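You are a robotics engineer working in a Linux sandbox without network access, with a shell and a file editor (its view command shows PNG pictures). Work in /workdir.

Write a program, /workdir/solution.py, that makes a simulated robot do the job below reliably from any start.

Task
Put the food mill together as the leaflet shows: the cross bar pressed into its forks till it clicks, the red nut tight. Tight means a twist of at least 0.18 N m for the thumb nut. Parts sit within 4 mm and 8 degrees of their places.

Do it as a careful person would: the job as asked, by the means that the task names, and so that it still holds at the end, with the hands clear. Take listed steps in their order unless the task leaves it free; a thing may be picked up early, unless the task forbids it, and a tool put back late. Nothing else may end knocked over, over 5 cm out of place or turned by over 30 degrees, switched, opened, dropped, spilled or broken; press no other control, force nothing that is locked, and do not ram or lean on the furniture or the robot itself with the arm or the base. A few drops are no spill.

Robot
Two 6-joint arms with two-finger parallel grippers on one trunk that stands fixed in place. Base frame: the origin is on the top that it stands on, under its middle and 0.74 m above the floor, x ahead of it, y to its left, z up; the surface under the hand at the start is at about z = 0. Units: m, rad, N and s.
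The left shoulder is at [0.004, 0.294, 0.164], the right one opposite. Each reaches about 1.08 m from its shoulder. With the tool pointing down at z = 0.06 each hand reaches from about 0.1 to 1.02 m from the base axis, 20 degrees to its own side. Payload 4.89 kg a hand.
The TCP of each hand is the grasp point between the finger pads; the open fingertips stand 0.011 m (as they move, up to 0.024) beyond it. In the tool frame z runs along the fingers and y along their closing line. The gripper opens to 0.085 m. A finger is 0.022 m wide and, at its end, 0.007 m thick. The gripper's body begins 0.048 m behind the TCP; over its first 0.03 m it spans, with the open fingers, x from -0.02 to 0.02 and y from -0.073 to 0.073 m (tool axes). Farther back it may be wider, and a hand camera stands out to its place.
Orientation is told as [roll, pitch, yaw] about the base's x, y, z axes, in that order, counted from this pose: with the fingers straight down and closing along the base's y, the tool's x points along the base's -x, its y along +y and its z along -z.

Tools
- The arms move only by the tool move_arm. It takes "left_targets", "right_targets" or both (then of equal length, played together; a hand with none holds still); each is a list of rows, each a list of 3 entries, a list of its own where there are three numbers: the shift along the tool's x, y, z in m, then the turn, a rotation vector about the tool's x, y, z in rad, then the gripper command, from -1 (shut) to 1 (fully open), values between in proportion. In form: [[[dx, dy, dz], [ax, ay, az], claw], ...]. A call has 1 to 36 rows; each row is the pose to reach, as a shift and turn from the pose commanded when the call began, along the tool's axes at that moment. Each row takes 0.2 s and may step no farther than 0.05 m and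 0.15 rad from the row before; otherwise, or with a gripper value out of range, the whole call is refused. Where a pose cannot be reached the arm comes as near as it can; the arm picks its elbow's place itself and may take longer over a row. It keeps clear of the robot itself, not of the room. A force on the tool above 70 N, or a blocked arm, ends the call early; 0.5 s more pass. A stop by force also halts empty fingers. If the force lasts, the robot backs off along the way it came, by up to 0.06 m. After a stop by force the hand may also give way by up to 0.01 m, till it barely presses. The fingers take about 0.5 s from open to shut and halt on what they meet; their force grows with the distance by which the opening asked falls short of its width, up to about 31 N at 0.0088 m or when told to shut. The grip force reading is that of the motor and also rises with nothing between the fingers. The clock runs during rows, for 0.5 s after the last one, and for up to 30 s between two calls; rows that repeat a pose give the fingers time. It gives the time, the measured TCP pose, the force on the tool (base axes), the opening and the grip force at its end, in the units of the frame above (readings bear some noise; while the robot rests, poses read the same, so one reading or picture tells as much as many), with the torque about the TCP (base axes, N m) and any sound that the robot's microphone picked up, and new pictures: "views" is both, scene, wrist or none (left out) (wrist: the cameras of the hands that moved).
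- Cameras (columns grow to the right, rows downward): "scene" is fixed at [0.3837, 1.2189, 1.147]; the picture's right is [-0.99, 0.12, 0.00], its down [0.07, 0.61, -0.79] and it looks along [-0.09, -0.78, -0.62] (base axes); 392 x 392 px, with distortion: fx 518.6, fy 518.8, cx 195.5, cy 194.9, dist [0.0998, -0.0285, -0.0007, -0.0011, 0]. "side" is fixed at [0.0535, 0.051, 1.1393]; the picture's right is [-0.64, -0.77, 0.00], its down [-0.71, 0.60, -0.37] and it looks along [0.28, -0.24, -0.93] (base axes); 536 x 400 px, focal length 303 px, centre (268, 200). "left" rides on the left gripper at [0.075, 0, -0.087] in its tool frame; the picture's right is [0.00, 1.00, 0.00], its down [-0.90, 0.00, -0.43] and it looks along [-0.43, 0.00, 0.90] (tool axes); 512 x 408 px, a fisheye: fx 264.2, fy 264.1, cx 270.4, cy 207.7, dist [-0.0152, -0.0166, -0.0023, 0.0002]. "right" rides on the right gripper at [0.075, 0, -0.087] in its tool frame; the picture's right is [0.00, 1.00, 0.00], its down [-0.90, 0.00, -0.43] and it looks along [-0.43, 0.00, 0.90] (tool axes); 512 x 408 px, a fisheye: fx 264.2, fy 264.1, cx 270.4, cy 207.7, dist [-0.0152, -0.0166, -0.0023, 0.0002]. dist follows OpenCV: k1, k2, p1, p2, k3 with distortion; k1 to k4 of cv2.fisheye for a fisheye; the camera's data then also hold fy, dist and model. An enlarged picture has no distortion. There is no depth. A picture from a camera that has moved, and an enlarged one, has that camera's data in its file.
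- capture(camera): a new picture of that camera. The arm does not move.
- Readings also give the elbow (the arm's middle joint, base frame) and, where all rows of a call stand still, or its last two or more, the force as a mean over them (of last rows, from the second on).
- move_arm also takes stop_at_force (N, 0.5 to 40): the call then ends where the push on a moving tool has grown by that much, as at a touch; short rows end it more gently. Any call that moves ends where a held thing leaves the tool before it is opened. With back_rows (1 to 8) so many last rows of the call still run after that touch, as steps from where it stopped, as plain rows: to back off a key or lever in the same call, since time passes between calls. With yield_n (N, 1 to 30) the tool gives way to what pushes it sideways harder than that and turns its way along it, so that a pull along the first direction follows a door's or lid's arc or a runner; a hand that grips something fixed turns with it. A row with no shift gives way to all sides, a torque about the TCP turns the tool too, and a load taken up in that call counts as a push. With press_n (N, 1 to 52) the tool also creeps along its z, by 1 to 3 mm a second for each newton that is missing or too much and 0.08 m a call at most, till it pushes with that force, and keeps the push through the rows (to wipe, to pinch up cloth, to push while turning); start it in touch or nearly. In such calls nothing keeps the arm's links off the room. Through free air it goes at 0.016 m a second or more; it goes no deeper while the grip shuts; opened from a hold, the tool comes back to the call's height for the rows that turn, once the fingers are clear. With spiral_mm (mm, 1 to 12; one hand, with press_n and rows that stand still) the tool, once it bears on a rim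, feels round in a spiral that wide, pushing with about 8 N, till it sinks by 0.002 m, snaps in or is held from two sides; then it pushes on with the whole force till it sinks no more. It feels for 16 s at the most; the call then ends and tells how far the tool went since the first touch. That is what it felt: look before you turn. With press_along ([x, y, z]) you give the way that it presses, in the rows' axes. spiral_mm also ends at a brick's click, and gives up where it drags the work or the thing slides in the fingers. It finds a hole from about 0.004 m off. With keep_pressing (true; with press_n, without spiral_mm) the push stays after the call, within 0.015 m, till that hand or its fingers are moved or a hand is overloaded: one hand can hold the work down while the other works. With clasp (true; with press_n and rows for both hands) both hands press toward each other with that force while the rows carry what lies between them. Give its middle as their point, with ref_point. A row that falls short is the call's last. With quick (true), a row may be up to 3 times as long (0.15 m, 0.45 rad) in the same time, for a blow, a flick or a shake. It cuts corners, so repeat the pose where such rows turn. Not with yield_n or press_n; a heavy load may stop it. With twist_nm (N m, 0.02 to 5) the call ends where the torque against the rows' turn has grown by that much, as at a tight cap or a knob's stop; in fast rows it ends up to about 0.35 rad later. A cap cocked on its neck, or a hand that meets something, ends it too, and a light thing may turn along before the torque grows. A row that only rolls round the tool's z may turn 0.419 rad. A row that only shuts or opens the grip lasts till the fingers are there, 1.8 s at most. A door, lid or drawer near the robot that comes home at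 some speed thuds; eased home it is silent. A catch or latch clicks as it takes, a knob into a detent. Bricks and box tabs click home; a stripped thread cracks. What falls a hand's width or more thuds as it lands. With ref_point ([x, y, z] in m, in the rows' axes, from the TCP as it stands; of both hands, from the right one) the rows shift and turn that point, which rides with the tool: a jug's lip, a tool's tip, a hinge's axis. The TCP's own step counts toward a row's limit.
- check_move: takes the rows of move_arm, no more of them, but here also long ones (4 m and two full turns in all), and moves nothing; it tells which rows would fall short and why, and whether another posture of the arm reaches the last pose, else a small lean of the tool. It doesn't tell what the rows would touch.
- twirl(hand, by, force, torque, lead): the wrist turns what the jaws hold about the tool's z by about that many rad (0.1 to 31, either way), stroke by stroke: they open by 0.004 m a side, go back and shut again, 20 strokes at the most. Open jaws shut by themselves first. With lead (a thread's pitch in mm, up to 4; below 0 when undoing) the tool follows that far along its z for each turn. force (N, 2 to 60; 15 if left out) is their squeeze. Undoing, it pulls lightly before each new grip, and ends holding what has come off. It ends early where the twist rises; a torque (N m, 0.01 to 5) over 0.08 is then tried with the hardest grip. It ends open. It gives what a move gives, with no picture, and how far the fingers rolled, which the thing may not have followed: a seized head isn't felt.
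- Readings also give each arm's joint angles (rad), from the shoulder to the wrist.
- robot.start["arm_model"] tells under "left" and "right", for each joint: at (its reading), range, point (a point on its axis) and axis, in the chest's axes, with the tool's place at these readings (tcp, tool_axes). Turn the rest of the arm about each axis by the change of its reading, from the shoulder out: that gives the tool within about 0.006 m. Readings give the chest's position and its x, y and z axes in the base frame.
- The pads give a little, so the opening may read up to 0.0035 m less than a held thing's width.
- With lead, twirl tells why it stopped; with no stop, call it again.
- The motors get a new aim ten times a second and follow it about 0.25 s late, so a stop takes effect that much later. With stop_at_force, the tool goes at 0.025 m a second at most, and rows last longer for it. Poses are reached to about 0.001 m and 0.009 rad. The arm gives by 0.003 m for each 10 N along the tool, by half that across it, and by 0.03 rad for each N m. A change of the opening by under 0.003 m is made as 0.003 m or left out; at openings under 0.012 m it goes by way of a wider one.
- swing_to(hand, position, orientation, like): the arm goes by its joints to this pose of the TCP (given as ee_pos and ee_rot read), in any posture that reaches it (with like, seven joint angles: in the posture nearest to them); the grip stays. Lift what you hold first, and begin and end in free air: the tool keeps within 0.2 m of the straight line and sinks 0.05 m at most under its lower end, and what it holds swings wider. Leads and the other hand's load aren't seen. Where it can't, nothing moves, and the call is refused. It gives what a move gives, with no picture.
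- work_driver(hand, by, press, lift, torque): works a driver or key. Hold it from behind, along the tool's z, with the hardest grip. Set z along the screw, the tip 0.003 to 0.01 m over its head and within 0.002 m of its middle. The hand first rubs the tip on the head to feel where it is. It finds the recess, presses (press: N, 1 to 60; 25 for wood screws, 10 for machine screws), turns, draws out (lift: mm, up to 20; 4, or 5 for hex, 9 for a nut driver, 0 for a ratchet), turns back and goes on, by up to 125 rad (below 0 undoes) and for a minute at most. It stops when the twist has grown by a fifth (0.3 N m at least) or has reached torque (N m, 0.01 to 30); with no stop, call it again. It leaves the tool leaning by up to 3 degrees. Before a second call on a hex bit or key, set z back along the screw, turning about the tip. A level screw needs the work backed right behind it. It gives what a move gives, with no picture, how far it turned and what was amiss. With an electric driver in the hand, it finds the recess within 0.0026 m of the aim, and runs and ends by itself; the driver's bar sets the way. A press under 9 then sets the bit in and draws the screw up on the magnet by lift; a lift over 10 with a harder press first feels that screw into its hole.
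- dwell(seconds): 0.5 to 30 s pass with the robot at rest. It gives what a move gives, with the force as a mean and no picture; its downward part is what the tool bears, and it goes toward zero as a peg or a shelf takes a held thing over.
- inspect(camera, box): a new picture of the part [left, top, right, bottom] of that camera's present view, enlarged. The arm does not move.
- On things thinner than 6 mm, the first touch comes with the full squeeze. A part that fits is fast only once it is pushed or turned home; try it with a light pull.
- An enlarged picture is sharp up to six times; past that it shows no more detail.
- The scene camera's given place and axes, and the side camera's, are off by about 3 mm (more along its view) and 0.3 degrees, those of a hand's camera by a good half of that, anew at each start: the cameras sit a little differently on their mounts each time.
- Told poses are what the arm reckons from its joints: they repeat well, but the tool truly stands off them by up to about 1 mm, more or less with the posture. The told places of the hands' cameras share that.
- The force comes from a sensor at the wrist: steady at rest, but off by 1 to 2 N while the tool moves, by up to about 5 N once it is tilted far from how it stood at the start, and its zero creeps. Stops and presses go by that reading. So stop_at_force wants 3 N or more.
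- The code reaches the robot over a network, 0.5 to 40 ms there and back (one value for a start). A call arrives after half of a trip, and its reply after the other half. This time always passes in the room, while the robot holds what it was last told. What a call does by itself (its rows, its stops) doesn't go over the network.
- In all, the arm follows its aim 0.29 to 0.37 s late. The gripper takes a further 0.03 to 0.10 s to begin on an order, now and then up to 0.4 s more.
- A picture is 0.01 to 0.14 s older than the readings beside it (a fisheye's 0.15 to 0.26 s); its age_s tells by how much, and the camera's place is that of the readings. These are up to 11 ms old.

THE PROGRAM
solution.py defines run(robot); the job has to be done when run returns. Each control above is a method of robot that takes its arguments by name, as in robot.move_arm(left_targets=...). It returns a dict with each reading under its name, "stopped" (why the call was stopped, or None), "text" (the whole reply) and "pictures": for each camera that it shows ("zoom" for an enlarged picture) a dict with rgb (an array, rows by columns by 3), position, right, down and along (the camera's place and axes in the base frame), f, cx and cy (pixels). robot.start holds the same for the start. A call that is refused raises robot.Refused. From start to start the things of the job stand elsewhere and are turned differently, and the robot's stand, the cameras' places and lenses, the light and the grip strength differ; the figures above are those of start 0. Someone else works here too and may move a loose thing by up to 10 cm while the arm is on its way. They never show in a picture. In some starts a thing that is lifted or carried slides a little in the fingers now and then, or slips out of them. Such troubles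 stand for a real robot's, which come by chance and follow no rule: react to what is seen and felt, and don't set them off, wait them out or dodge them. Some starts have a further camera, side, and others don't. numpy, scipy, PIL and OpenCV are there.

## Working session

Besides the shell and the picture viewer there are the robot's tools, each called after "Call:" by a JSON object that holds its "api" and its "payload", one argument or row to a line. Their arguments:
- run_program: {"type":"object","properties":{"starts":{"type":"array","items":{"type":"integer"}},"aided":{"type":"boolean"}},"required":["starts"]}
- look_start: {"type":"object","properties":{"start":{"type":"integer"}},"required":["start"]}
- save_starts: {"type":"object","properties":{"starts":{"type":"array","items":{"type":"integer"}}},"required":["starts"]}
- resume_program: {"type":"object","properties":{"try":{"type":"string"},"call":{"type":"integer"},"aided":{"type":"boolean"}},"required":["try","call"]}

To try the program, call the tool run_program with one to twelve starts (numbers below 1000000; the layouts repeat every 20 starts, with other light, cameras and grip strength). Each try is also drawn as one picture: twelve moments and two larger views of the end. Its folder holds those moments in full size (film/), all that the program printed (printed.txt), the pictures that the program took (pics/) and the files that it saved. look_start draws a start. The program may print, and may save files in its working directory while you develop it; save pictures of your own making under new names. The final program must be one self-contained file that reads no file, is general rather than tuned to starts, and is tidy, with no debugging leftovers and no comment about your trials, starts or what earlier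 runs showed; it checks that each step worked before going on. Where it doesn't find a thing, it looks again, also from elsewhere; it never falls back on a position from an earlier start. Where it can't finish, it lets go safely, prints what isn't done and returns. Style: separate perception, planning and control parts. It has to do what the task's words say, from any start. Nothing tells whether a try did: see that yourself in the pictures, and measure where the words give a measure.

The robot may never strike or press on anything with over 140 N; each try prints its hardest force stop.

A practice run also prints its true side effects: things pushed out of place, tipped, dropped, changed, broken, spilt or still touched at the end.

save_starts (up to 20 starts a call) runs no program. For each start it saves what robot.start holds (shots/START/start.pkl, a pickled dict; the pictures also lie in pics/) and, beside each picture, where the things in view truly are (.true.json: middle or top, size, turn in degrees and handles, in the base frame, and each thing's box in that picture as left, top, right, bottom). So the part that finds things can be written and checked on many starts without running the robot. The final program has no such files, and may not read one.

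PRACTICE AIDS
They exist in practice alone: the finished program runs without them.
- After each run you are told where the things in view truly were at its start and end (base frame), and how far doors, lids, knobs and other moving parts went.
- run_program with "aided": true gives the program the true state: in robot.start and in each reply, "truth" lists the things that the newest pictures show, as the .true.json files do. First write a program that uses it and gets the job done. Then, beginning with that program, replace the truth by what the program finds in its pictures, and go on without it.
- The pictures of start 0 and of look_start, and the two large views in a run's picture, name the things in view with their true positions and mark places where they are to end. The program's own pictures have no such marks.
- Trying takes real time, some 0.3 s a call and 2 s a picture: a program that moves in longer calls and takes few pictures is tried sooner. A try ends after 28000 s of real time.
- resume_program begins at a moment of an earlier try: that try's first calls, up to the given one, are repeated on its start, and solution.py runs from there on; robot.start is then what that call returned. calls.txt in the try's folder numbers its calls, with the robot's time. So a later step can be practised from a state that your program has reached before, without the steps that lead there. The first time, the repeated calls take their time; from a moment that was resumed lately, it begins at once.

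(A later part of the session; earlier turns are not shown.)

```bash
cd /workdir; cat src/e_control.py; cat src/a_geometry.py
```

```text
# =============================================================================
# Control
# =============================================================================

class Arms:
    """The robot's arms, grippers and hand cameras."""

    def __init__(self, robot):
        self.robot, self.reading = robot, dict(robot.start)
        self.claws = dict.fromkeys(SIDES, 1.0)
        self.mounts = {side: np.eye(4) for side in SIDES}

    def tool(self, side):
        roll, tilt, yaw = self.reading[f"{side}_ee_rot"]
        return tool_pose(self.reading[f"{side}_ee_pos"], yaw, tilt, roll)

    def joints(self, side):
        return np.array(self.reading[f"{side}_joint angles"])[[0, 1, 3, 4, 5, 6]]

    def opening(self, side):
        return self.reading[f"{side}_opening"]

    def holds_something(self, side):
        return self.claws[side] == -1 and self.opening(side) > 0.003

    def call(self, control, **arguments):
        try:
            reply = getattr(self.robot, control)(**arguments)
        except self.robot.Refused as refusal:
            raise Trouble(f"{control} was refused: {refusal}") from None
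        self.reading |= reply
        return reply

    def play(self, side, steps, **options):
        """Run rows, given as poses in the present tool frame. Returns why the call was stopped, if it was."""
        rows = [[T[:3, 3].tolist(), rotvec_of(T).tolist(), self.claws[side]] for T in steps]
        return self.call("move_arm", **{f"{side}_targets": rows}, **options)["stopped"]

    def follow(self, side, poses):
        """Go through free air."""
        for k in range(0, len(poses), 20):
            stretch, here = poses[k:k + 20], inverse(self.tool(side))
            stopped = self.play(side, [here @ T for T in stretch + stretch[-1:] * 2])
            if stopped or distance(self.tool(side), stretch[-1]) > 0.006:
                raise Trouble(f"the {side} arm didn't get through: {stopped or 'it fell short'}")

    def go_straight(self, side, goal):
        self.follow(side, between(self.tool(side), goal, ROW_SHIFT, ROW_TURN))

    def feel(self, side, poses, force=5):
        """Go through the poses until something is touched. Tells whether the way was free."""
        here = inverse(self.tool(side))
        return not self.play(side, [here @ T for T in poses + poses[-1:]], stop_at_force=force)

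    def feel_to(self, side, goal, slow=0.01, force=5):
        """The same on a straight line, slowly over its last stretch."""
        start = self.tool(side)
        late = pose(unit(start[:3, 3] - goal[:3, 3]) * min(slow, distance(start, goal))) @ goal
        return self.feel(side, between(start, late) + between(late, goal, 0.002), force)

    def press(self, side, force, **options):
        """Push straight down with this force. Returns what was heard."""
        down = (self.tool(side)[:3, :3].T @ -Z).tolist()
        self.play(side, [np.eye(4)] * 12, press_n=force, press_along=down, **options)
        return self.heard()

    def heard(self):
        return " ".join(re.findall(r"^heard: (.*)$", self.reading["text"], re.MULTILINE))

    def set_fingers(self, side, opening):
        """Open to this width, or shut with zero. Returns the opening reached."""
        claw = float(np.clip(2 * opening / FULLY_OPEN - 1, -1, 1))
        if claw != self.claws[side]:
            self.claws[side] = claw
            self.play(side, [np.eye(4)] * 3)
        return self.opening(side)

    def screw(self, side, torque, pitch):
        """Turn the held nut on for a while. Tells whether it came up to the torque."""
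        reply = self.call("twirl", hand=side, by=20, lead=pitch, torque=torque)
        self.claws[side] = 2 * self.opening(side) / FULLY_OPEN - 1
        return "rose to the torque" in reply["text"]

    def look(self, side, links, spots=()):
        """The hand camera's wide view, then an enlarged one of each spot (point, radius) that lies in it."""
        def view(picture):
            return View(picture, self.tool(side), self.opening(side), self.mounts[side], links)

        views = [view(self.call("capture", camera=side)["pictures"][side])]
        size = np.array(views[0].rgb.shape[1::-1])
        for point, radius in spots:
            middle, half = views[0].project(point), int(np.clip(radius / views[0].pixel_size(point), 43, 200))
            if views[0].holds(middle):
                corner = np.clip(middle.round() - half, 0, size - 2 * half).astype(int).tolist()
                box = corner + [c + 2 * half for c in corner]
                views.append(view(self.call("inspect", camera=side, box=box)["pictures"]["zoom"]))
        return views
"""Put a food mill together with two arms.

The order is the leaflet's: sieve disc, paddle, cross bar, crank, thumb nut.
The file has five parts: geometry, perception, planning, control and the job.
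Poses are 4 x 4 matrices in the base frame; units are m, rad and N.
"""
import functools
import itertools
import re
from dataclasses import dataclass, replace

import cv2
import numpy as np
from scipy.sparse.csgraph import dijkstra
from scipy.spatial import ConvexHull
from scipy.spatial.transform import Rotation

X, Y, Z = np.eye(3)
SIDES = {"left": 1, "right": -1}
rad = np.radians


class Trouble(Exception):
    """A step did not work out."""


# =============================================================================
# Geometry
# =============================================================================

def pose(position=(0, 0, 0), rotvec=(0, 0, 0)):
    T = np.eye(4)
    T[:3, :3] = cv2.Rodrigues(np.array(rotvec, float))[0]
    T[:3, 3] = position
    return T


def turn(axis, angle):
    return pose(rotvec=axis * angle)


def rise(height):
    return pose(Z * height)


def upright(T, height=0.0):
    """The pose stood level at that height."""
    return pose((T[0, 3], T[1, 3], height), yaw_of(T) * Z)


def distance(A, B):
    return np.linalg.norm(A[:3, 3] - B[:3, 3])


def angle_between(A, B):
    return np.arccos(np.clip(((A[:3, :3] * B[:3, :3]).sum() - 1) / 2, -1, 1))


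def inverse(T):
    out = np.eye(4)
    out[:3, :3] = T[:3, :3].T
    out[:3, 3] = -T[:3, :3].T @ T[:3, 3]
    return out


def apply(T, points):
    return np.asarray(points) @ T[:3, :3].T + T[:3, 3]


def rotvec_of(T):
    return Rotation.from_matrix(T[:3, :3]).as_rotvec()


def tool_pose(position, yaw=0.0, tilt=0.0, roll=0.0):
    """Fingers down at zero angles; a tilt swings the camera's side of the hand upward."""
    T = pose(position)
    T[:3, :3] = Rotation.from_euler("xyz", (roll, tilt, yaw)).as_matrix() * (-1, 1, -1)
    return T


def yaw_of(T):
    return np.arctan2(T[1, 0] - T[0, 1], T[0, 0] + T[1, 1])


def lean_of(T):
    return np.arccos(np.clip(T[2, 2], -1, 1))


def wrap(angle, period=2 * np.pi):
    return (angle + period / 2) % period - period / 2


def unit(vectors):
    return vectors / np.maximum(np.linalg.norm(vectors, axis=-1, keepdims=True), 1e-12)


def between(A, B, step=0.02, angle_step=0.1):
    """Poses on the straight way from A (left out) to B."""
    move, spin = B[:3, 3] - A[:3, 3], rotvec_of(inverse(A) @ B)
    count = int(max(1, np.ceil(np.linalg.norm(move) / step), np.ceil(np.linalg.norm(spin) / angle_step)))
    return [pose(move * s) @ A @ pose(rotvec=spin * s) for s in np.arange(1, count + 1) / count]


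def ring(radius, z, count=32, centre=(0, 0), phase=0.0):
    a = phase + np.arange(count) * 2 * np.pi / count
    return np.c_[centre[0] + radius * np.cos(a), centre[1] + radius * np.sin(a), np.full(count, z)]


def corners(xs, ys, zs):
    return np.array(list(itertools.product(xs, ys, zs)), float)


def lathe(profile, count=32, centre=(0, 0)):
    """Points of a round body from its (radius, z) profile."""
    return np.vstack([ring(r, z, count, centre) for r, z in profile])


def loop(points):
    """The segments of a closed line."""
    points = np.asarray(points, float)
    return np.stack([points, np.roll(points, -1, 0)], 1)


def sight_gap(eye, points, spot):
    """How near the lines from the eye to the points pass by a spot."""
    rays = points - eye
    share = (rays @ (spot - eye) / np.einsum("ij,ij->i", rays, rays)).clip(0, 1)
    return np.linalg.norm(eye - spot + share[:, None] * rays, axis=1)


def segment_gap(a, b, c, d):
    """The distance between the segments ab and cd; all four broadcast."""
    u, v, w = b - a, d - c, a - c
    uu, uv, vv, uw, vw = ((p * q).sum(-1) for p, q in ((u, u), (u, v), (v, v), (u, w), (v, w)))
    s = ((uv * vw - vv * uw) / (uu * vv - uv ** 2 + 1e-12)).clip(0, 1)
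    t = ((uv * s + vw) / (vv + 1e-12)).clip(0, 1)
    s = ((uv * t - uw) / (uu + 1e-12)).clip(0, 1)
    return np.linalg.norm(w + s[..., None] * u - t[..., None] * v, axis=-1)


class Solid:
    """A convex body, given by its corner points."""

    def __init__(self, points):
        hull = ConvexHull(points)
        self.points = hull.points[hull.vertices]
        box = np.vstack([np.c_[np.eye(3), -self.points.max(0)], np.c_[-np.eye(3), self.points.min(0)]])
        self.planes = np.unique(np.vstack([hull.equations, box]).round(7), axis=0)
        face, k = np.nonzero(hull.neighbors > np.arange(len(hull.neighbors))[:, None])
        normals = hull.equations[np.c_[face, hull.neighbors[face, k]], :3]
        ends = np.c_[hull.simplices[face, (k + 1) % 3], hull.simplices[face, (k + 2) % 3]]
        bend = np.arccos(np.clip((normals[:, 0] * normals[:, 1]).sum(1), -1, 1))
        real = bend > 1e-3
        self.edges, self.normals, self.sharp = hull.points[ends[real]], normals[real], bend[real] > rad(50)

    def outline(self, eye):
        """The edges that show from the eye: the contour and the sharp ones in front."""
        facing = (self.normals * (eye - self.edges[:, :1])).sum(2) > 0
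        return self.edges[(facing[:, 0] != facing[:, 1]) | (self.sharp & facing.any(1))]

    def hides(self, eye, points, skin):
        """Which of the points lie behind or inside the body."""
        start = self.planes[:, :3] @ eye + self.planes[:, 3] + skin
        slope = (points - eye) @ self.planes[:, :3].T
        cross = -start / np.where(np.abs(slope) < 1e-12, 1e-12, slope)
        enter = np.where(slope < 0, cross, 0).max(1).clip(0)
        return enter < np.where(slope >= 0, cross, 1).min(1).clip(None, 1)


class Shape:
    """Solids whose edges show, further drawn edges, and solids that only take up room."""

    def __init__(self, drawn=(), marks=(), plain=()):
        self.drawn = [Solid(p) for p in drawn]
        self.solids = self.drawn + [Solid(p) for p in plain]
        self.marks = list(marks)
        self.points = np.vstack([s.points for s in self.solids])
        self.centre = (self.points.min(0) + self.points.max(0)) / 2
        self.radius = np.linalg.norm(self.points - self.centre, axis=1).max()
        self.planes = np.vstack([s.planes for s in self.solids])
        self.first_planes = np.cumsum([0] + [len(s.planes) for s in self.solids[:-1]])

    def cloud(self):
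        """Points about a centimetre apart that stand for the body."""
        spokes = [np.linspace(s.points, s.points.mean(0), 12).reshape(-1, 3) for s in self.solids]
        points = np.vstack([self.points] + spokes)
        return points[np.unique((points / 0.012).round(), axis=0, return_index=True)[1]]

    def hides(self, eye, points, skin=0.0002):
        hidden = np.zeros(len(points), bool)
        near = np.flatnonzero(sight_gap(eye, points, self.centre) < self.radius - skin)
        if len(near):
            hidden[near] = np.any([s.hides(eye, points[near], skin) for s in self.solids], 0)
        return hidden

    def gap(self, points):
        """A lower bound of each point's distance from the body."""
        return np.maximum.reduceat(points @ self.planes[:, :3].T + self.planes[:, 3], self.first_planes, 1).min(1)

    def edge_points(self, eye, spacing):
        """Evenly spaced points on the edges seen from the eye, and the edges' directions."""
        edges = np.vstack([s.outline(eye) for s in self.drawn] + self.marks)
        step = edges[:, 1] - edges[:, 0]
        ends = np.cumsum(np.linalg.norm(step, axis=1))
        at = np.arange(spacing / 2, ends[-1], spacing)
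        k = np.searchsorted(ends, at)
        along = unit(step[k])
        points = edges[k, 1] - along * (ends[k] - at)[:, None]
        shown = ~self.hides(eye, points)
        return points[shown], along[shown]
```

```bash
cd /workdir; cat src/b1_hand.py src/b2_parts.py src/c1_view.py
```

```text
# =============================================================================
# Models of the hand and the things
# =============================================================================

FULLY_OPEN = 0.085
CAMERA_PLACE, CAMERA_AXIS = np.array([0.075, 0, -0.088]), np.array([-0.4304, 0, 0.9026])


def tip_reach(opening):
    """How far the fingertips stand beyond the TCP."""
    return np.sqrt(0.057 ** 2 - (opening / 2 - 0.006) ** 2) - 0.033


@functools.lru_cache(None)
def hand_shape(opening_mm):
    """The gripper in the tool frame, as it blocks the hand camera's view."""
    opening = opening_mm / 1000
    inner, tip, knuckle = opening / 2, tip_reach(opening), -0.06 - 0.3 * opening
    pad = corners((-0.0118, 0.0118), (inner - 0.0002, inner + 0.0078), (tip - 0.04, tip + 0.001))
    back = corners((-0.01, 0.01), (inner + 0.004, inner + 0.014), (tip - 0.04, tip - 0.004))
    links = np.vstack([corners((-0.015, 0.015), (inner + 0.001, inner + 0.02), [tip - 0.036]),
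                       corners((-0.021, 0.021), (inner, inner + 0.034), [tip - 0.045]),
                       corners((-0.021, 0.021), [0.004], [-0.07]),
                       corners((-0.021, 0.021), [0.064 + 0.1 * opening], (knuckle + 0.006, knuckle - 0.01))])
    palm = corners((-0.021, 0.021), (-0.03, 0.03), (-0.1, -0.055))
    return Shape(plain=[palm] + [p * (1, s, 1) for p in (pad, back, links) for s in (1, -1)])


def hand_spheres(opening):
    """The gripper in the tool frame as rows of x, y, z and radius."""
    inner, tip, knuckle = opening / 2, tip_reach(opening), -0.064 - 0.22 * opening
    finger = [(x, inner + 0.004, tip - 0.0045, 0.0045) for x in (-0.007, 0, 0.007)]
    finger += [(x, inner + 0.0065, tip - z, 0.007) for x in (-0.005, 0.005) for z in (0.012, 0.021, 0.03)]
    finger += [(0, inner + 0.008, tip - 0.046, 0.015), (0, inner + 0.021, tip - 0.054, 0.016),
               (0, inner / 2 + 0.037, (tip - 0.054 + knuckle) / 2, 0.02), (0, 0.05 + 0.06 * opening, knuckle, 0.021)]
    body = [(0, 0, -0.075, 0.03), (-0.042, 0, -0.099, 0.028), (0.08, 0, -0.097, 0.023), (0.052, 0, -0.112, 0.012)]
    return np.vstack([body, finger, np.array(finger) * (1, -1, 1, 1)])



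# The parts stand on their own z = 0, with their axis (or hole) on z.
KNOB = np.array([0, 0.069, 0.028])


def bowl_shape():
    """The forks lie on x, the handle points along y."""
    profile = [(0.05, 0.041), (0.05, 0.0437), (0.066, 0.041), (0.0625, 0.044), (0.0947, 0.115), (0.0985, 0.115)]
    rings = [ring(r, z, 24) for r, z in profile]
    shell = [np.vstack([points[[k, k - 1]] for points in rings[layer]])
             for k in range(24) for layer in (slice(0, 4), slice(2, 6))]
    rims = [loop(ring(r, z, 48)) for r, z in ((0.05, 0.044), (0.0622, 0.0445), (0.0947, 0.115), (0.0985, 0.115))]
    cheek = np.vstack([corners((0.091, 0.104), (0.0134, 0.015), [0.128]),
                       corners((0.091, 0.104), (0.0104, 0.015), (0.116, 0.122))])
    end = np.vstack([corners((0.107, 0.109), (-0.015, 0.015), [0.128]),
                     corners((0.104, 0.109), (-0.015, 0.015), (0.116, 0.122))])
    forks = [p * (sx, sy, 1) for p, flips in ((cheek, (1, -1)), (end, (1,))) for sx in (1, -1) for sy in flips]
    handle = corners((-0.011, 0.011), (0.12, 0.2), (0.101, 0.115))
    neck = corners((-0.008, 0.008), (0.097, 0.12), (0.106, 0.11))
    leg = np.vstack([ring(0.008, 0, 8, (0.11, 0)), ring(0.008, 0.012, 8, (0.11, 0)), ring(0.004, 0.075, 8, (0.082, 0))])
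    legs = [apply(turn(Z, rad(a)), leg) for a in (30, 150, 270)]
    beds = [corners((s * 0.091, s * 0.109), (-0.015, 0.015), (0.112, 0.116)) for s in (1, -1)]
    return Shape(forks + [handle], rims, shell + legs + beds + [neck])


def disc_shape():
    pin = lathe([(0.005, 0.003), (0.005, 0.023), (0.003, 0.027)])
    return Shape([pin], [loop(ring(0.061, 0.003, 48))], [lathe([(0.061, 0), (0.061, 0.003)], 24)])


def paddle_shape():
    a = rad(np.arange(0, 121, 20))
    rim = np.c_[0.056 * np.cos(a), 0.056 * np.sin(a), np.linspace(0.003, 0.025, 7)]
    root = rim * (0.17, 0.17, 1)
    line = np.vstack([root[0], rim, root[-1]])
    plates = [np.vstack([rim[k:k + 3], root[k:k + 3]]) for k in (0, 2, 4)]
    plates = [np.vstack([p - 0.0008 * Z, p - 0.003 * Z]) for p in plates]
    hub = lathe([(0.0104, 0), (0.0104, 0.029), (0.006, 0.032)])
    shaft = lathe([(0.0061, 0.03), (0.0061, 0.085)])
    square = np.vstack([corners((-0.004, 0.004), (-0.004, 0.004), (0.085, 0.096)),
                        corners((-0.0027, 0.0027), (-0.0027, 0.0027), [0.0994])])
    thread = lathe([(0.003, 0.0994), (0.003, 0.1103), (0.002, 0.112)])
    marks = [loop(line)[:-1] * (s, s, 1) for s in (1, -1)] + [loop(ring(0.002, 0.112))]
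    return Shape([hub, shaft, square, thread], marks, [p * (s, s, 1) for p in plates for s in (1, -1)])


def bar_shape():
    body = corners((-0.1035, 0.1035), (-0.01, 0.01), (0, 0.01))
    return Shape([], [loop(body[[1, 3, 7, 5]]), loop(ring(0.007, 0.01))], [body])


def crank_shape():
    """The arm points along y."""
    hub = corners((-0.011, 0.011), (-0.011, 0.011), (0, 0.0148))
    arm = corners((-0.0064, 0.0064), (0.011, 0.0785), (0, 0.0043))
    knob = lathe([(0.008, 0.015), (0.0117, 0.022), (0.0117, 0.031), (0.01, 0.038), (0.007, 0.04)], centre=KNOB[:2])
    neck = lathe([(0.006, 0.004), (0.006, 0.015)], 12, KNOB[:2])
    hole = ring(0.0061, 0.0148, 4, phase=np.pi / 4)
    return Shape([knob], [loop(hub[[1, 3, 7, 5]]), loop(arm[[1, 3, 7, 5]]), loop(hole)], [hub, arm, neck])


def nut_shape():
    flutes = np.cos(np.arange(72) * np.pi / 3)[:, None]
    top = ring(1, 0, 72) * (0.0129 + 0.0006 * flutes) + 0.016 * Z
    return Shape([], [loop(top), loop(ring(0.0031, 0.016))], [lathe([(0.0123, 0), (0.0123, 0.016)], 12)])


def stand_shape():
    return Shape([corners((-0.04, 0.04), (-0.04, 0.04), (0, 0.014))], [], [lathe([(0.005, 0.014), (0.005, 0.032)], 8)])


def leaflet_shape():
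    return Shape([np.vstack([corners((-0.21, 0.21), (-0.0965, 0.0965), [0]), corners((-0.21, 0.21), [0], [0.265])])])


SHAPES = {"bowl": bowl_shape(), "disc": disc_shape(), "paddle": paddle_shape(), "bar": bar_shape(),
          "crank": crank_shape(), "nut": nut_shape(), "stand": stand_shape(), "leaflet": leaflet_shape()}


# =============================================================================
# Perception
# =============================================================================

class View:
    """A hand camera's picture, with the camera's pose and the pose of the hand that bore it."""

    def __init__(self, picture, hand, opening, mount, links):
        self.rgb = picture["rgb"]
        self.focal = np.array([picture["f"], picture.get("fy", picture["f"])])
        self.middle = np.array([picture["cx"], picture["cy"]])
        self.fisheye = picture["dist"] if picture.get("model") == "fisheye" else None
        left, _, right = np.linalg.svd(np.c_[picture["right"], picture["down"], picture["along"]])
        self.told = pose(picture["position"])
        self.told[:3, :3] = left @ right
        self.hand, self.fingers, self.mount, self.links = hand, hand_shape(round(opening * 1000)), mount, links

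    def camera(self, mount=None):
        """The camera's pose, corrected by the mount's error (a pose in the tool frame)."""
        return self.hand @ (self.mount if mount is None else mount) @ inverse(self.hand) @ self.told

    @property
    def eye(self):
        return self.camera()[:3, 3]

    def bent(self, angle):
        return angle * np.polyval([*self.fisheye[::-1], 1], angle ** 2)

    def pixels(self, local):
        """Where points of the camera's frame show."""
        if self.fisheye is None:
            scale = 1 / np.maximum(local[..., 2], 1e-3)
        else:
            across = np.hypot(local[..., 0], local[..., 1]) + 1e-9
            scale = self.bent(np.minimum(np.arctan2(across, local[..., 2]), 1.4)) / across
        return local[..., :2] * scale[..., None] * self.focal + self.middle

    def project(self, points):
        return self.pixels(apply(inverse(self.camera()), points))

    def holds(self, pixels, margin=4):
        """Which pixels lie in the lit part of the picture."""
        inside = ((pixels >= margin) & (pixels < np.array(self.rgb.shape[1::-1]) - margin)).all(-1)
        return inside if self.fisheye is None else inside & (np.linalg.norm(pixels - self.middle, axis=-1) < 258)

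    def robot_hides(self, points, margin=0.0):
        return robot_hides(self.eye, points, [(self.fingers, self.hand)], self.links, margin)

    def pixel_size(self, point):
        return np.linalg.norm(point - self.eye) / self.focal[0]

    def tone(self):
        return cv2.GaussianBlur(np.sqrt(self.rgb.astype(np.float32) / 255), (0, 0), 0.9)

    def edges(self):
        """For each pixel the edge's doubled angle as a vector, near unit length on a clear edge."""
        gx, gy = (cv2.Sobel(self.tone, cv2.CV_32F, k, 1 - k, scale=1 / 8) for k in (1, 0))
        doubled = np.dstack([(gx * gx - gy * gy).sum(2), (2 * gx * gy).sum(2)])
        size = np.linalg.norm(doubled, axis=2, keepdims=True)
        return doubled / (size + max(4 * self.grain, 0.02) ** 2)

    def grain(self):
        return float(np.median(np.linalg.norm(np.diff(self.tone, axis=1), axis=2)))


def sample(image, pixels):
    flat = pixels.reshape(-1, pixels.shape[-2], 2).astype(np.float32)
    return cv2.remap(image, flat, None, cv2.INTER_LINEAR).reshape(pixels.shape[:-1] + image.shape[2:])


def hidden(eye, points, things, skin=0.0002):
    """Which points are hidden by any of the things, given as (shape, pose)."""
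    out = np.zeros(len(points), bool)
    for shape, T in things:
        out |= shape.hides(apply(inverse(T), eye), apply(inverse(T), points), skin)
    return out


def robot_hides(eye, points, hand, links, margin):
    out = hidden(eye, points, hand, -margin)
    for a, b, radius in links:
        out[~out] = segment_gap(eye, points[~out], a, b) < radius + 4 * margin
    return out


class Outline:
    """Those edge points of a posed shape that one view can show."""

    def __init__(self, view, shape, T, blockers):
        self.view = view
        self.scale = view.pixel_size(apply(T, shape.centre))
        points, along = shape.edge_points(apply(inverse(T), view.eye), min(3 * self.scale, 0.001))
        world = apply(T, points)
        shown = view.holds(view.project(world)) & ~view.robot_hides(world) & ~hidden(view.eye, world, blockers)
        pick = np.flatnonzero(shown)[::max(1, shown.sum() // 300)]
        self.points, self.along = points[pick], along[pick]

    def trace(self, relative):
        """The points' pixels and the edges' normals, for poses of the shape in the camera's frame."""
        rotation = np.swapaxes(relative[..., :3, :3], -1, -2)
        local = self.points @ rotation + relative[..., None, :3, 3]
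        pixels = self.view.pixels(local)
        return pixels, unit(self.view.pixels(local + 1e-4 * self.along @ rotation) - pixels)[..., ::-1] * (1, -1)

    def agreement(self, relative, edges):
        pixels, normals = self.trace(relative)
        found = sample(edges, pixels)
        nx, ny = normals[..., 0], normals[..., 1]
        return found[..., 0] * (nx * nx - ny * ny) + found[..., 1] * 2 * nx * ny

    def match(self, relative, reach):
        """The picture's edges near the points, within reach pixels: places, normals, weights."""
        pixels, normals = self.trace(relative)
        steps = np.arange(-reach - 1, reach + 1.1, 0.5)
        line = pixels[:, None] + steps[:, None] * normals[:, None]
        profile = sum(sample(self.view.tone, line + k * normals[:, None, ::-1] * (1, -1)) for k in (-1.5, 0, 1.5)) / 3
        slope = np.linalg.norm(profile[:, 2:] - profile[:, :-2], axis=2)
        low, peak, high = slope[:, :-2], slope[:, 1:-1], slope[:, 2:]
        clear = peak ** 2 / (peak ** 2 + max(4 * self.view.grain, 0.02) ** 2) * (peak >= low) * (peak >= high)
        rows, best = np.arange(len(pixels)), (clear * np.exp(-(steps[2:-2] / reach) ** 2)).argmax(1)
        a, b, c = low[rows, best], peak[rows, best], high[rows, best]
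        offset = steps[2:-2][best] + 0.25 * (a - c) / np.minimum(a - 2 * b + c, -1e-9) * (clear[rows, best] > 0)
        return pixels + offset[:, None] * normals, normals, clear[rows, best]


@dataclass
class Fit:
    pose: np.ndarray
    support: float
    count: int


def twists(rows):
    """Poses from rows of shift and rotation vector."""
    T = np.tile(np.eye(4), (len(rows), 1, 1))
    T[:, :3, :3], T[:, :3, 3] = Rotation.from_rotvec(rows[:, 3:]).as_matrix(), rows[:, :3]
    return T


def outlines_of(shape, T, views, blockers):
    found = [Outline(view, shape, T, blockers) for view in views]
    return [outline for outline in found if len(outline.points) >= 8]


def search(outlines, placed, extent):
    """The parameters (in units of their spread) that lay the outlines best on the pictures' edges."""
    random = np.random.default_rng(0)
    cloud = random.normal(size=(1200, 6))
    cloud[0] = 0
    for width in 0.5 ** np.arange(2, 7):
        poses, score = placed(cloud), -0.004 * (cloud ** 2).sum(1)
        for outline in outlines:
            blur = float(np.clip(width * extent / outline.scale, 1, 12))
            edges = cv2.GaussianBlur(outline.view.edges, (0, 0), blur) * np.hypot(1, blur / 1.5)
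            agreement = outline.agreement(inverse(outline.view.camera()) @ poses, edges)
            score += agreement.clip(-0.2, 1).mean(1) / len(outlines)
        best = cloud[np.argsort(-score)[:25]]
        cloud = np.vstack([best, np.repeat(best, 14, 0) + width * random.normal(size=(350, 6))])
    return best[0]


def settle(outlines, relative, x, reaches):
    """Draw the outlines onto the nearest edges; relative(view, rows) poses the shape in a camera's frame."""
    for reach in reaches:
        matches = [outline.match(relative(outline.view, x[None])[0], reach) for outline in outlines]
        for _ in range(2):
            stiffness, pull = np.eye(len(x)), -x
            for outline, (places, normals, weights) in zip(outlines, matches):
                pixels, _ = outline.trace(relative(outline.view, np.vstack([x, x + 1e-3 * np.eye(len(x))])))
                miss = ((pixels - places) * normals).sum(2)
                slopes = (miss[1:] - miss[0]) / 1e-3
                weights = 0.2 * weights ** 2 / (1 + (2.5 * miss[0] / reach) ** 2) ** 2
                stiffness += (slopes * weights) @ slopes.T
                pull -= (slopes * weights) @ miss[0]
            x = x + np.linalg.solve(stiffness, pull)
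    return x


def fit(shape, guess, views, spread, blockers=(), frame=None):
    """The shape's pose near a guess. The spread (shift, turn) counts in the frame, by default the guess."""
    frame, spread, blockers = guess if frame is None else frame, np.array(spread), list(blockers)

    def placed(rows):
        return frame @ twists(rows * spread) @ inverse(frame) @ guess

    def relative(view, rows):
        return inverse(view.camera()) @ placed(rows)

    x = np.zeros(6)
    outlines = outlines_of(shape, guess, views, blockers)
    if outlines:
        x = search(outlines, placed, spread[:3].max() + 0.5 * shape.radius * spread[3:].max())
    for reaches in ((4, 3), (3, 2, 2)):
        x = settle(outlines_of(shape, placed(x[None])[0], views, blockers), relative, x, reaches)
    return judge(shape, placed(x[None])[0], views, blockers)


def judge(shape, T, views, blockers):
    """How much of the posed shape's outline the pictures bear out."""
    votes = [o.agreement(inverse(o.view.camera()) @ T, o.view.edges) for o in outlines_of(shape, T, views, blockers)]
    votes = np.concatenate(votes + [[]])
    return Fit(T, float((votes > 0.35).sum() / max(len(votes), 1)), len(votes))


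def calibrate(shape, guess, views):
    """The mount's error of the camera that took these views of one thing, and that thing's pose."""
    spread = np.array([0.005, 0.005, 0.0007, 0.001, 0.001, 0.03, 0.002, 0.002, 0.002, 0.003, 0.003, 0.003])
    lens = pose(CAMERA_PLACE)

    def mounts(rows):
        return lens @ twists(rows[:, 6:] * spread[6:]) @ inverse(lens)

    def placed(rows):
        return guess @ twists(rows[:, :6] * spread[:6])

    def relative(view, rows):
        return np.linalg.inv(view.camera(mounts(rows))) @ placed(rows)

    x = settle(outlines_of(shape, guess, views, []), relative, np.zeros(12), (8, 6, 5, 4, 3, 3, 2, 2, 2))
    return mounts(x[None])[0], placed(x[None])[0]
```

```bash
cd /workdir; cat src/c2_find.py src/c3_scene.py src/d1_kinematics.py
```

```text
CELL, GRID_START, GRID_SIZE = 0.003, np.array([-0.15, -1.0]), (400, 660)
BARE, METAL, RED, WOOD, FILLED = range(5)


def ramp(values, low, high):
    return np.clip((values - low) / (high - low), 0, 1)


class ColourView:
    """What each pixel of a wide view shows (bare table, metal, red, wood), and which pixels count."""

    def __init__(self, view):
        self.view, self.eye = view, view.eye
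        logs = np.log(cv2.GaussianBlur(view.rgb.astype(np.float32), (0, 0), 0.7) + 6)
        pixels = np.stack(np.meshgrid(*(np.arange(0.5, n, 2) for n in view.rgb.shape[1::-1])), -1)
        self.size, pixels = pixels.shape[:2], pixels.reshape(-1, 2)
        flat = (pixels - view.middle) / view.focal
        bent, angles = np.linalg.norm(flat, axis=1) + 1e-9, np.linspace(0, 1.4, 100)
        angle = np.interp(bent, view.bent(angles), angles)
        rays = np.c_[flat * (np.sin(angle) / bent)[:, None], np.cos(angle)] @ view.camera()[:3, :3].T
        self.ground = self.eye + rays * (self.eye[2] / np.maximum(-rays[:, 2], 0.05))[:, None]
        self.open = view.holds(pixels) & (rays[:, 2] < -0.3)
        self.open[self.open] = ~view.robot_hides(self.ground[self.open], 0.002)
        hues = np.dstack([logs[..., 0] - logs[..., 1], logs[..., 0] - logs[..., 2]])
        samples = hues[::2, ::2].reshape(-1, 2)[self.open]
        hues -= np.median(samples[samples[:, 1] < np.percentile(samples[:, 1], 10) + 0.15], 0)
        filled, red = ramp(hues[..., 1], 0.17, 0.33), ramp(hues[..., 0], 0.65, 0.95)
        wood = ramp(hues[..., 1], 0.8, 1.1) * (1 - red)
        self.colours = np.dstack([1 - filled, filled * (1 - red), red, wood]).astype(np.float32)

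    def cover(self, things, margin):
        self.open[self.open] &= ~hidden(self.eye, self.ground[self.open], things, -margin)

    def at(self, points):
        """The colours at points in space, and how much this view counts there."""
        pixels = self.view.project(points)
        shown = sample(self.open.reshape(self.size).astype(np.float32), pixels / 2 - 0.25) > 0.99
        offset = points - self.eye
        return sample(self.colours, pixels), shown * offset[..., 2] ** 2 / (offset ** 2).sum(-1) ** 2


def patch(xs, ys, z, step=0.008):
    return corners(*(np.linspace(a, b, int((b - a) / step) + 1 + (b > a)) for a, b in (xs, ys)), [z])


def fan(radii, degrees, z):
    """Points on opposite sectors."""
    return np.array([(s * r * np.cos(a), s * r * np.sin(a), z) for r in radii for a in rad(degrees) for s in (1, -1)])


def border(half_x, half_y, step, centre=(0, 0, 0)):
    sides = [patch((x, x), (-half_y, half_y), 0, step) for x in (-half_x, half_x)]
    return np.vstack(sides + [patch((-half_x, half_x), (y, y), 0, step) for y in (-half_y, half_y)]) + centre


# For each thing: the turns to try, and the colours that groups of its points must show. The first group leads.
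PATTERNS = {
    "bowl": (range(0, 360, 3), [(RED, patch((-0.004, 0.004), (0.127, 0.195), 0.11)), (METAL, ring(0.094, 0.11, 24)),
                                (METAL, ring(0.057, 0.045, 16)), (BARE, ring(0.125, 0.11, 24)),
                                (BARE, border(0.02, 0.05, 0.02, (0, 0.165, 0.11)))]),
    "leaflet": (range(0, 360, 4), [(FILLED, patch((-0.2, 0.2), (-0.088, -0.05), 0, 0.04)),
                                   (FILLED, patch((-0.2, 0.2), (0, 0), 0.2, 0.04)),
                                   (BARE, patch((-0.2, 0.2), (-0.107, -0.107), 0, 0.03)),
                                   (BARE, corners((-0.222, 0.222), (-0.09, -0.07), [0]))]),
    "stand": (range(0, 90, 6), [(WOOD, patch((-0.034, 0.034), (-0.034, 0.034), 0.015, 0.02)),
                                (BARE, border(0.05, 0.05, 0.02))]),
    "crank": (range(0, 360, 5), [(RED, ring(0.005, 0.03, 6, KNOB[:2])), (METAL, ring(0.008, 0.015, 8)),
                                 (METAL, patch((-0.002, 0.002), (0.016, 0.05), 0)),
                                 (BARE, border(0.02, 0.057, 0.015, (0, 0.036, 0)))]),
    "bar": (range(0, 180, 2), [(METAL, patch((-0.097, 0.097), (-0.004, 0.004), 0.015, 0.012)),
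                               (BARE, corners(np.linspace(-0.1, 0.1, 9), (-0.018, 0.018), [0])),
                               (BARE, corners((-0.112, 0.112), (-0.004, 0.004), [0.015]))]),
    "disc": ([0], [(METAL, lathe([(0.02, 0), (0.04, 0)], 16)), (METAL, ring(0.055, 0)), (BARE, ring(0.068, 0))]),
    "paddle": (range(0, 180, 6), [(METAL, fan((0.025, 0.037, 0.048), np.arange(12, 110, 12), 0.015)),
                                  (BARE, fan((0.035, 0.05), (137, 150, 163), 0.015)), (BARE, ring(0.066, 0.015))]),
    "nut": ([0], [(RED, ring(0.007, 0.015, 10)), (BARE, ring(0.021, 0.015, 16))]),
}


class Overview:
    """Wide views laid over each other on level grids, to find things by their colours."""

    def __init__(self, views):
        self.views, self.layers = views, {}
        self.cells = np.moveaxis(np.indices(GRID_SIZE), 0, -1) * CELL + GRID_START

    def cover(self, things):
        for view in self.views:
            view.cover(things, 0.003)
        self.layers = {}

    def layer(self, z):
        """The share of each colour in each cell at that height, times whether it was seen; and that."""
        if z not in self.layers:
            seen = [view.at(np.dstack([self.cells, np.full(GRID_SIZE, z)])) for view in self.views]
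            colours, weights = np.array([c for c, _ in seen]), np.array([w for _, w in seen], np.float32)
            weights /= weights.sum(0) + 1e-9
            mean = (colours * weights[..., None]).sum(0)
            bare = (colours[..., BARE] * ramp(weights, 0.05, 0.15)).max(0)
            known = weights.sum(0)
            self.layers[z] = np.dstack([bare, mean[..., 1:], known - bare, known]).astype(np.float32)
        return self.layers[z]

    def table(self):
        """The corners of the table top."""
        bare = cv2.morphologyEx((self.layer(0)[..., BARE] > 0.5).astype(np.uint8), cv2.MORPH_OPEN, np.ones((7, 7)))
        top = max(cv2.findContours(bare, cv2.RETR_EXTERNAL, cv2.CHAIN_APPROX_SIMPLE)[0], key=cv2.contourArea)
        return cv2.boxPoints(cv2.minAreaRect(top))[:, ::-1] * CELL + GRID_START

    def scores(self, groups, places, rotation):
        score = np.ones(len(places))
        for colour, points in groups:
            alive = score > 0.15
            if alive.any():
                at = (places[alive, None] + (points @ rotation.T)[:, :2] - GRID_START) / CELL
                found = sample(self.layer(points[0, 2])[..., [colour, -1]], at[..., ::-1]).mean(1)
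                score[alive] *= (found[:, 0] + 0.05) / (found[:, 1] + 0.1)
        return score

    def candidates(self, name, allowed, count=3):
        """The likeliest poses of a thing, each with its score; allowed(places) says where it may lie."""
        degrees, groups = PATTERNS[name]
        colour, points = groups[0]
        lead = self.cells[self.layer(points[0, 2])[..., colour] > 0.4]
        lead = lead[allowed(lead)]
        lead = lead[::1 + len(lead) // 4000]
        rows = [np.zeros((0, 4))]
        for yaw in rad(degrees) if len(lead) else ():
            rotation = turn(Z, yaw)[:3, :3]
            places = lead - (rotation @ points[len(points) // 2])[:2]
            rows.append(np.c_[places, np.full(len(places), yaw), self.scores(groups, places, rotation)])
        rows, found = np.vstack(rows), []
        while len(found) < count and len(rows) and rows[:, 3].max() > 0.15:
            x, y, yaw, score = rows[rows[:, 3].argmax()]
            found.append((score, pose((x, y, 0), yaw * Z)))
            rows = rows[np.hypot(rows[:, 0] - x, rows[:, 1] - y) > 0.03]
        return found


SEEN_WELL, SEEN = 0.55, 0.4
LYING_FLAT, LYING_LOOSE = (0.003, 0.003, 0.001, 0.004, 0.004, 0.06), (0.005, 0.005, 0.008, 0.1, 0.1, 0.12)
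IN_FINGERS = (0.004, 0.001, 0.004, 0.02, 0.1, 0.03)


class Scene:
    """Where the things are. Those that sit in the bowl move with it."""

    def __init__(self):
        self.things, self.fitted = {}, []
        self.table, self.walls = None, np.zeros((0, 4))

    def shapes(self, *left_out):
        return [(SHAPES[name], T) for name, T in self.things.items() if name not in left_out]

    def put(self, name, T):
        if name == "bowl" and name in self.things:
            change = T @ inverse(self.things[name])
            self.things |= {part: change @ self.things[part] for part in self.fitted}
        self.things[name] = T

    def on_table(self, places):
        edges = np.roll(self.table, -1, 0) - self.table
        inward = unit(edges[:, ::-1] * (1, -1))
        inward *= np.sign(((self.table.mean(0) - self.table) * inward).sum(1))[:, None]
        return np.c_[inward, np.zeros(4), -(inward * self.table).sum(1)] if places is None else \
            (((places[:, None] - self.table) * inward).sum(2) > 0.008).all(1)

    def map_table(self, overview):
        """Find the table's edges; each is taken for a wall unless the floor shows beyond it."""
        self.table = overview.table()
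        walls = []
        for a, b, plane in zip(self.table, np.roll(self.table, -1, 0), self.on_table(None)):
            beyond = np.linspace(a, b, 40) - 0.04 * plane[:2]
            found = sample(overview.layer(0), (beyond[:, ::-1] - GRID_START[::-1]) / CELL).mean(0)
            if found[RED] + found[WOOD] < 0.5 * found[-1] and plane[0] < 0.7:
                walls.append(plane)
        self.walls = np.reshape(walls, (-1, 4))

    def lying(self, name, guess, views):
        """The pose of a loose thing near a guess: flat on the table, unless the pictures say otherwise."""
        blockers = self.shapes(name)
        flat = fit(SHAPES[name], upright(guess), views, LYING_FLAT, blockers)
        if name == "bowl" or (flat.support > 0.8 and name != "paddle"):
            return flat
        loose = fit(SHAPES[name], guess, views, LYING_LOOSE, blockers)
        return loose if loose.support > flat.support + 0.08 else flat

    def find(self, name, overview, near=None):
        """Look for a thing on the table, or only within reach of a place. Tells whether it was found."""
        def allowed(places):
            return self.on_table(places) & (near is None or np.linalg.norm(places - near[:2, 3], axis=1) < 0.3)

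        best = None
        for score, guess in overview.candidates(name, allowed):
            found = Fit(guess, score, 0) if name == "leaflet" else self.lying(name, guess, [v.view for v in overview.views])
            if found.support > SEEN and (best is None or score * found.support > best[0]):
                best = score * found.support, found.pose
        if best is None or best[0] < PATTERN_FLOOR.get(name, 0.36):
            return False
        self.put(name, best[1])
        return True

    def find_all(self, names, views, near=None):
        """Look for these things in wide views; returns those that are still missing."""
        overview = Overview([ColourView(view) for view in views])
        if self.table is None:
            self.map_table(overview)
        overview.cover(self.shapes(*names, *self.fitted * ("bowl" in names)))
        missing = []
        for name in (name for name in PATTERNS if name in names):
            if self.find(name, overview, near):
                overview.cover([(SHAPES[name], self.things[name])])
            else:
                missing.append(name)
        return missing

    def track(self, name, views):
        """Measure a loose thing anew where it was; if it isn't there, look round it. Tells whether it was found."""
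        found = self.lying(name, self.things[name], views)
        if found.support > SEEN_WELL:
            self.put(name, found.pose)
            return True
        if self.find_all([name], views[:1], self.things[name]):
            return False
        self.put(name, self.lying(name, self.things[name], views).pose)
        return True

    def strays(self, view, *left_out):
        """The loose things that should show well in this view but are no longer near it."""
        lost = []
        for name in [name for name in self.things if name not in (*left_out, *self.fitted, "leaflet")]:
            points = apply(self.things[name], SHAPES[name].cloud)
            shown = view.holds(view.project(points), 20) & ~view.robot_hides(points, 0.002)
            shown &= ~hidden(view.eye, points, self.shapes(name, *self.fitted))
            if shown.mean() > 0.7 and np.linalg.norm(points.mean(0) - view.eye) < 0.4:
                if self.lying(name, self.things[name], [view]).support < SEEN and not self.track(name, [view]):
                    lost.append(name)
        return lost

    def measure_bowl(self, views, extra=()):
        found = fit(SHAPES["bowl"], self.things["bowl"], views, (0.003, 0.003, 0.0005, 0.002, 0.002, 0.03),
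                    self.shapes("bowl") + list(extra))
        if found.support > SEEN:
            self.put("bowl", found.pose)
        return found.support > SEEN

    def measure_fitted(self, name, views, spread, extra=()):
        """Measure a part in the bowl anew. Tells whether the pictures bear it out."""
        found = fit(SHAPES[name], self.things[name], views, spread, self.shapes(name) + list(extra))
        if found.support > SEEN:
            self.things[name] = found.pose
        return found.support > SEEN

    def in_hand(self, name, views, grip):
        """The tool's pose in the frame of the part that it holds, or None where the part doesn't show."""
        hand = views[0].hand
        found = fit(SHAPES[name], hand @ inverse(grip), views, IN_FINGERS, frame=hand @ rise(0.015))
        return inverse(found.pose) @ hand if found.support > SEEN else None


PATTERN_FLOOR = {"bowl": 0.15, "stand": 0.15}

# =============================================================================
# Planning
# =============================================================================

SHOULDER = np.array([0.06, 0.42, 0.164])
UPPER_ARM, FOREARM, WRIST_LINK, HAND_LENGTH = 0.425, 0.392, 0.1, 0.242
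UPPER_OFFSET, FORE_OFFSET, WRIST_OFFSET = 0.138, 0.007, 0.134
JOINT_RANGE = np.array([[-2.9, 2.9], [-1.6, 1.9], [0.3, 2.75], [-1.1, 4.7], [0.3, 2.84], [-3.0, 3.0]])
MIRROR = {"left": np.eye(4), "right": np.diag([1.0, -1, 1, 1])}


def solve_joints(side, T, slack=0.0):
    """Joint angles (elbow up) that put the TCP at T, or None."""
    T = MIRROR[side] @ T @ MIRROR[side]
    tool_x, tool_z = T[:3, 0], T[:3, 2]
    wrist = T[:3, 3] - HAND_LENGTH * tool_z - SHOULDER
    distance = np.hypot(wrist[0], wrist[1])
    if distance < WRIST_OFFSET + 0.02:
        return None
    pan = wrap(-np.arctan2(wrist[1], wrist[0]) - np.arcsin(WRIST_OFFSET / distance))
    ahead, inward = np.array([np.cos(pan), -np.sin(pan), 0]), np.array([-np.sin(pan), -np.cos(pan), 0])
    pitch = np.arctan2(tool_z @ ahead, tool_z[2]) % (2 * np.pi) - np.pi / 2
    link = np.sin(pitch) * ahead + np.cos(pitch) * Z
    goal = wrist - WRIST_LINK * link
    out, up = goal @ ahead, goal[2]
    cosine = (out ** 2 + up ** 2 - UPPER_ARM ** 2 - FOREARM ** 2) / (2 * UPPER_ARM * FOREARM)
    if abs(cosine) > 1:
        return None
    elbow = np.arccos(cosine)
    lift = np.arctan2(out, up) - np.arctan2(FOREARM * np.sin(elbow), UPPER_ARM + FOREARM * cosine)
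    q = np.array([pan, lift, elbow, lift + elbow - pitch + np.pi / 2, np.arccos(np.clip(tool_z @ inward, -1, 1)),
                  np.arctan2(tool_x @ np.cross(tool_z, link), -tool_x @ link)])
    return q if np.all(q >= JOINT_RANGE[:, 0] - slack) and np.all(q <= JOINT_RANGE[:, 1] + slack) else None


def skeleton(side, q):
    """For rows of joint angles: the TCP poses and the links as (start, end, radius)."""
    pan, lift, elbow, bend, swing, roll = np.atleast_2d(q).T[:, :, None]
    ahead, inward = np.cos(pan) * X - np.sin(pan) * Y, -np.sin(pan) * X - np.cos(pan) * Y

    def pointing(angle):
        return np.sin(angle) * ahead + np.cos(angle) * Z

    base = SHOULDER + 0 * ahead
    knee = base + UPPER_ARM * pointing(lift)
    cuff = knee + FOREARM * pointing(lift + elbow) + FORE_OFFSET * inward
    pitch = lift + elbow - bend + np.pi / 2
    link = pointing(pitch)
    hinge = cuff + (WRIST_OFFSET - FORE_OFFSET) * inward
    wrist = hinge + WRIST_LINK * link
    tool_z = np.sin(swing) * pointing(pitch + np.pi / 2) + np.cos(swing) * inward
    tool_x = -link * np.cos(roll) + np.sin(roll) * np.cross(tool_z, link)
    T = np.tile(np.eye(4), (len(base), 1, 1))
    T[:, :3] = np.stack([tool_x, np.cross(tool_z, tool_x), tool_z, wrist + HAND_LENGTH * tool_z], -1)
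    links = [(base - 0.1 * Z, base + 0.02 * Z, 0.06),
             (base + 0.04 * inward, base + 0.158 * inward, 0.06),
             (base + UPPER_OFFSET * inward, knee + UPPER_OFFSET * inward, 0.05),
             (knee + 0.02 * inward, knee + 0.15 * inward, 0.058),
             (knee + FORE_OFFSET * inward, cuff, 0.04),
             (cuff - 0.02 * inward, hinge, 0.04),
             (hinge - 0.015 * link, wrist + 0.01 * link, 0.04),
             (wrist - 0.02 * tool_z, wrist + 0.14 * tool_z, 0.042)]
    flip = np.diag(MIRROR[side])[:3]
    return MIRROR[side] @ T @ MIRROR[side], [(a * flip, b * flip, r) for a, b, r in links]



MAST = [(np.array(a), np.array(b), r) for a, b, r in (
    ((0, 0, 0), (0, 0, 0.07), 0.047), ((-0.1, 0, 0.097), (0.055, 0, 0.097), 0.035), ((0, 0, 0.1), (-0.17, 0, 1.1), 0.02))]
```

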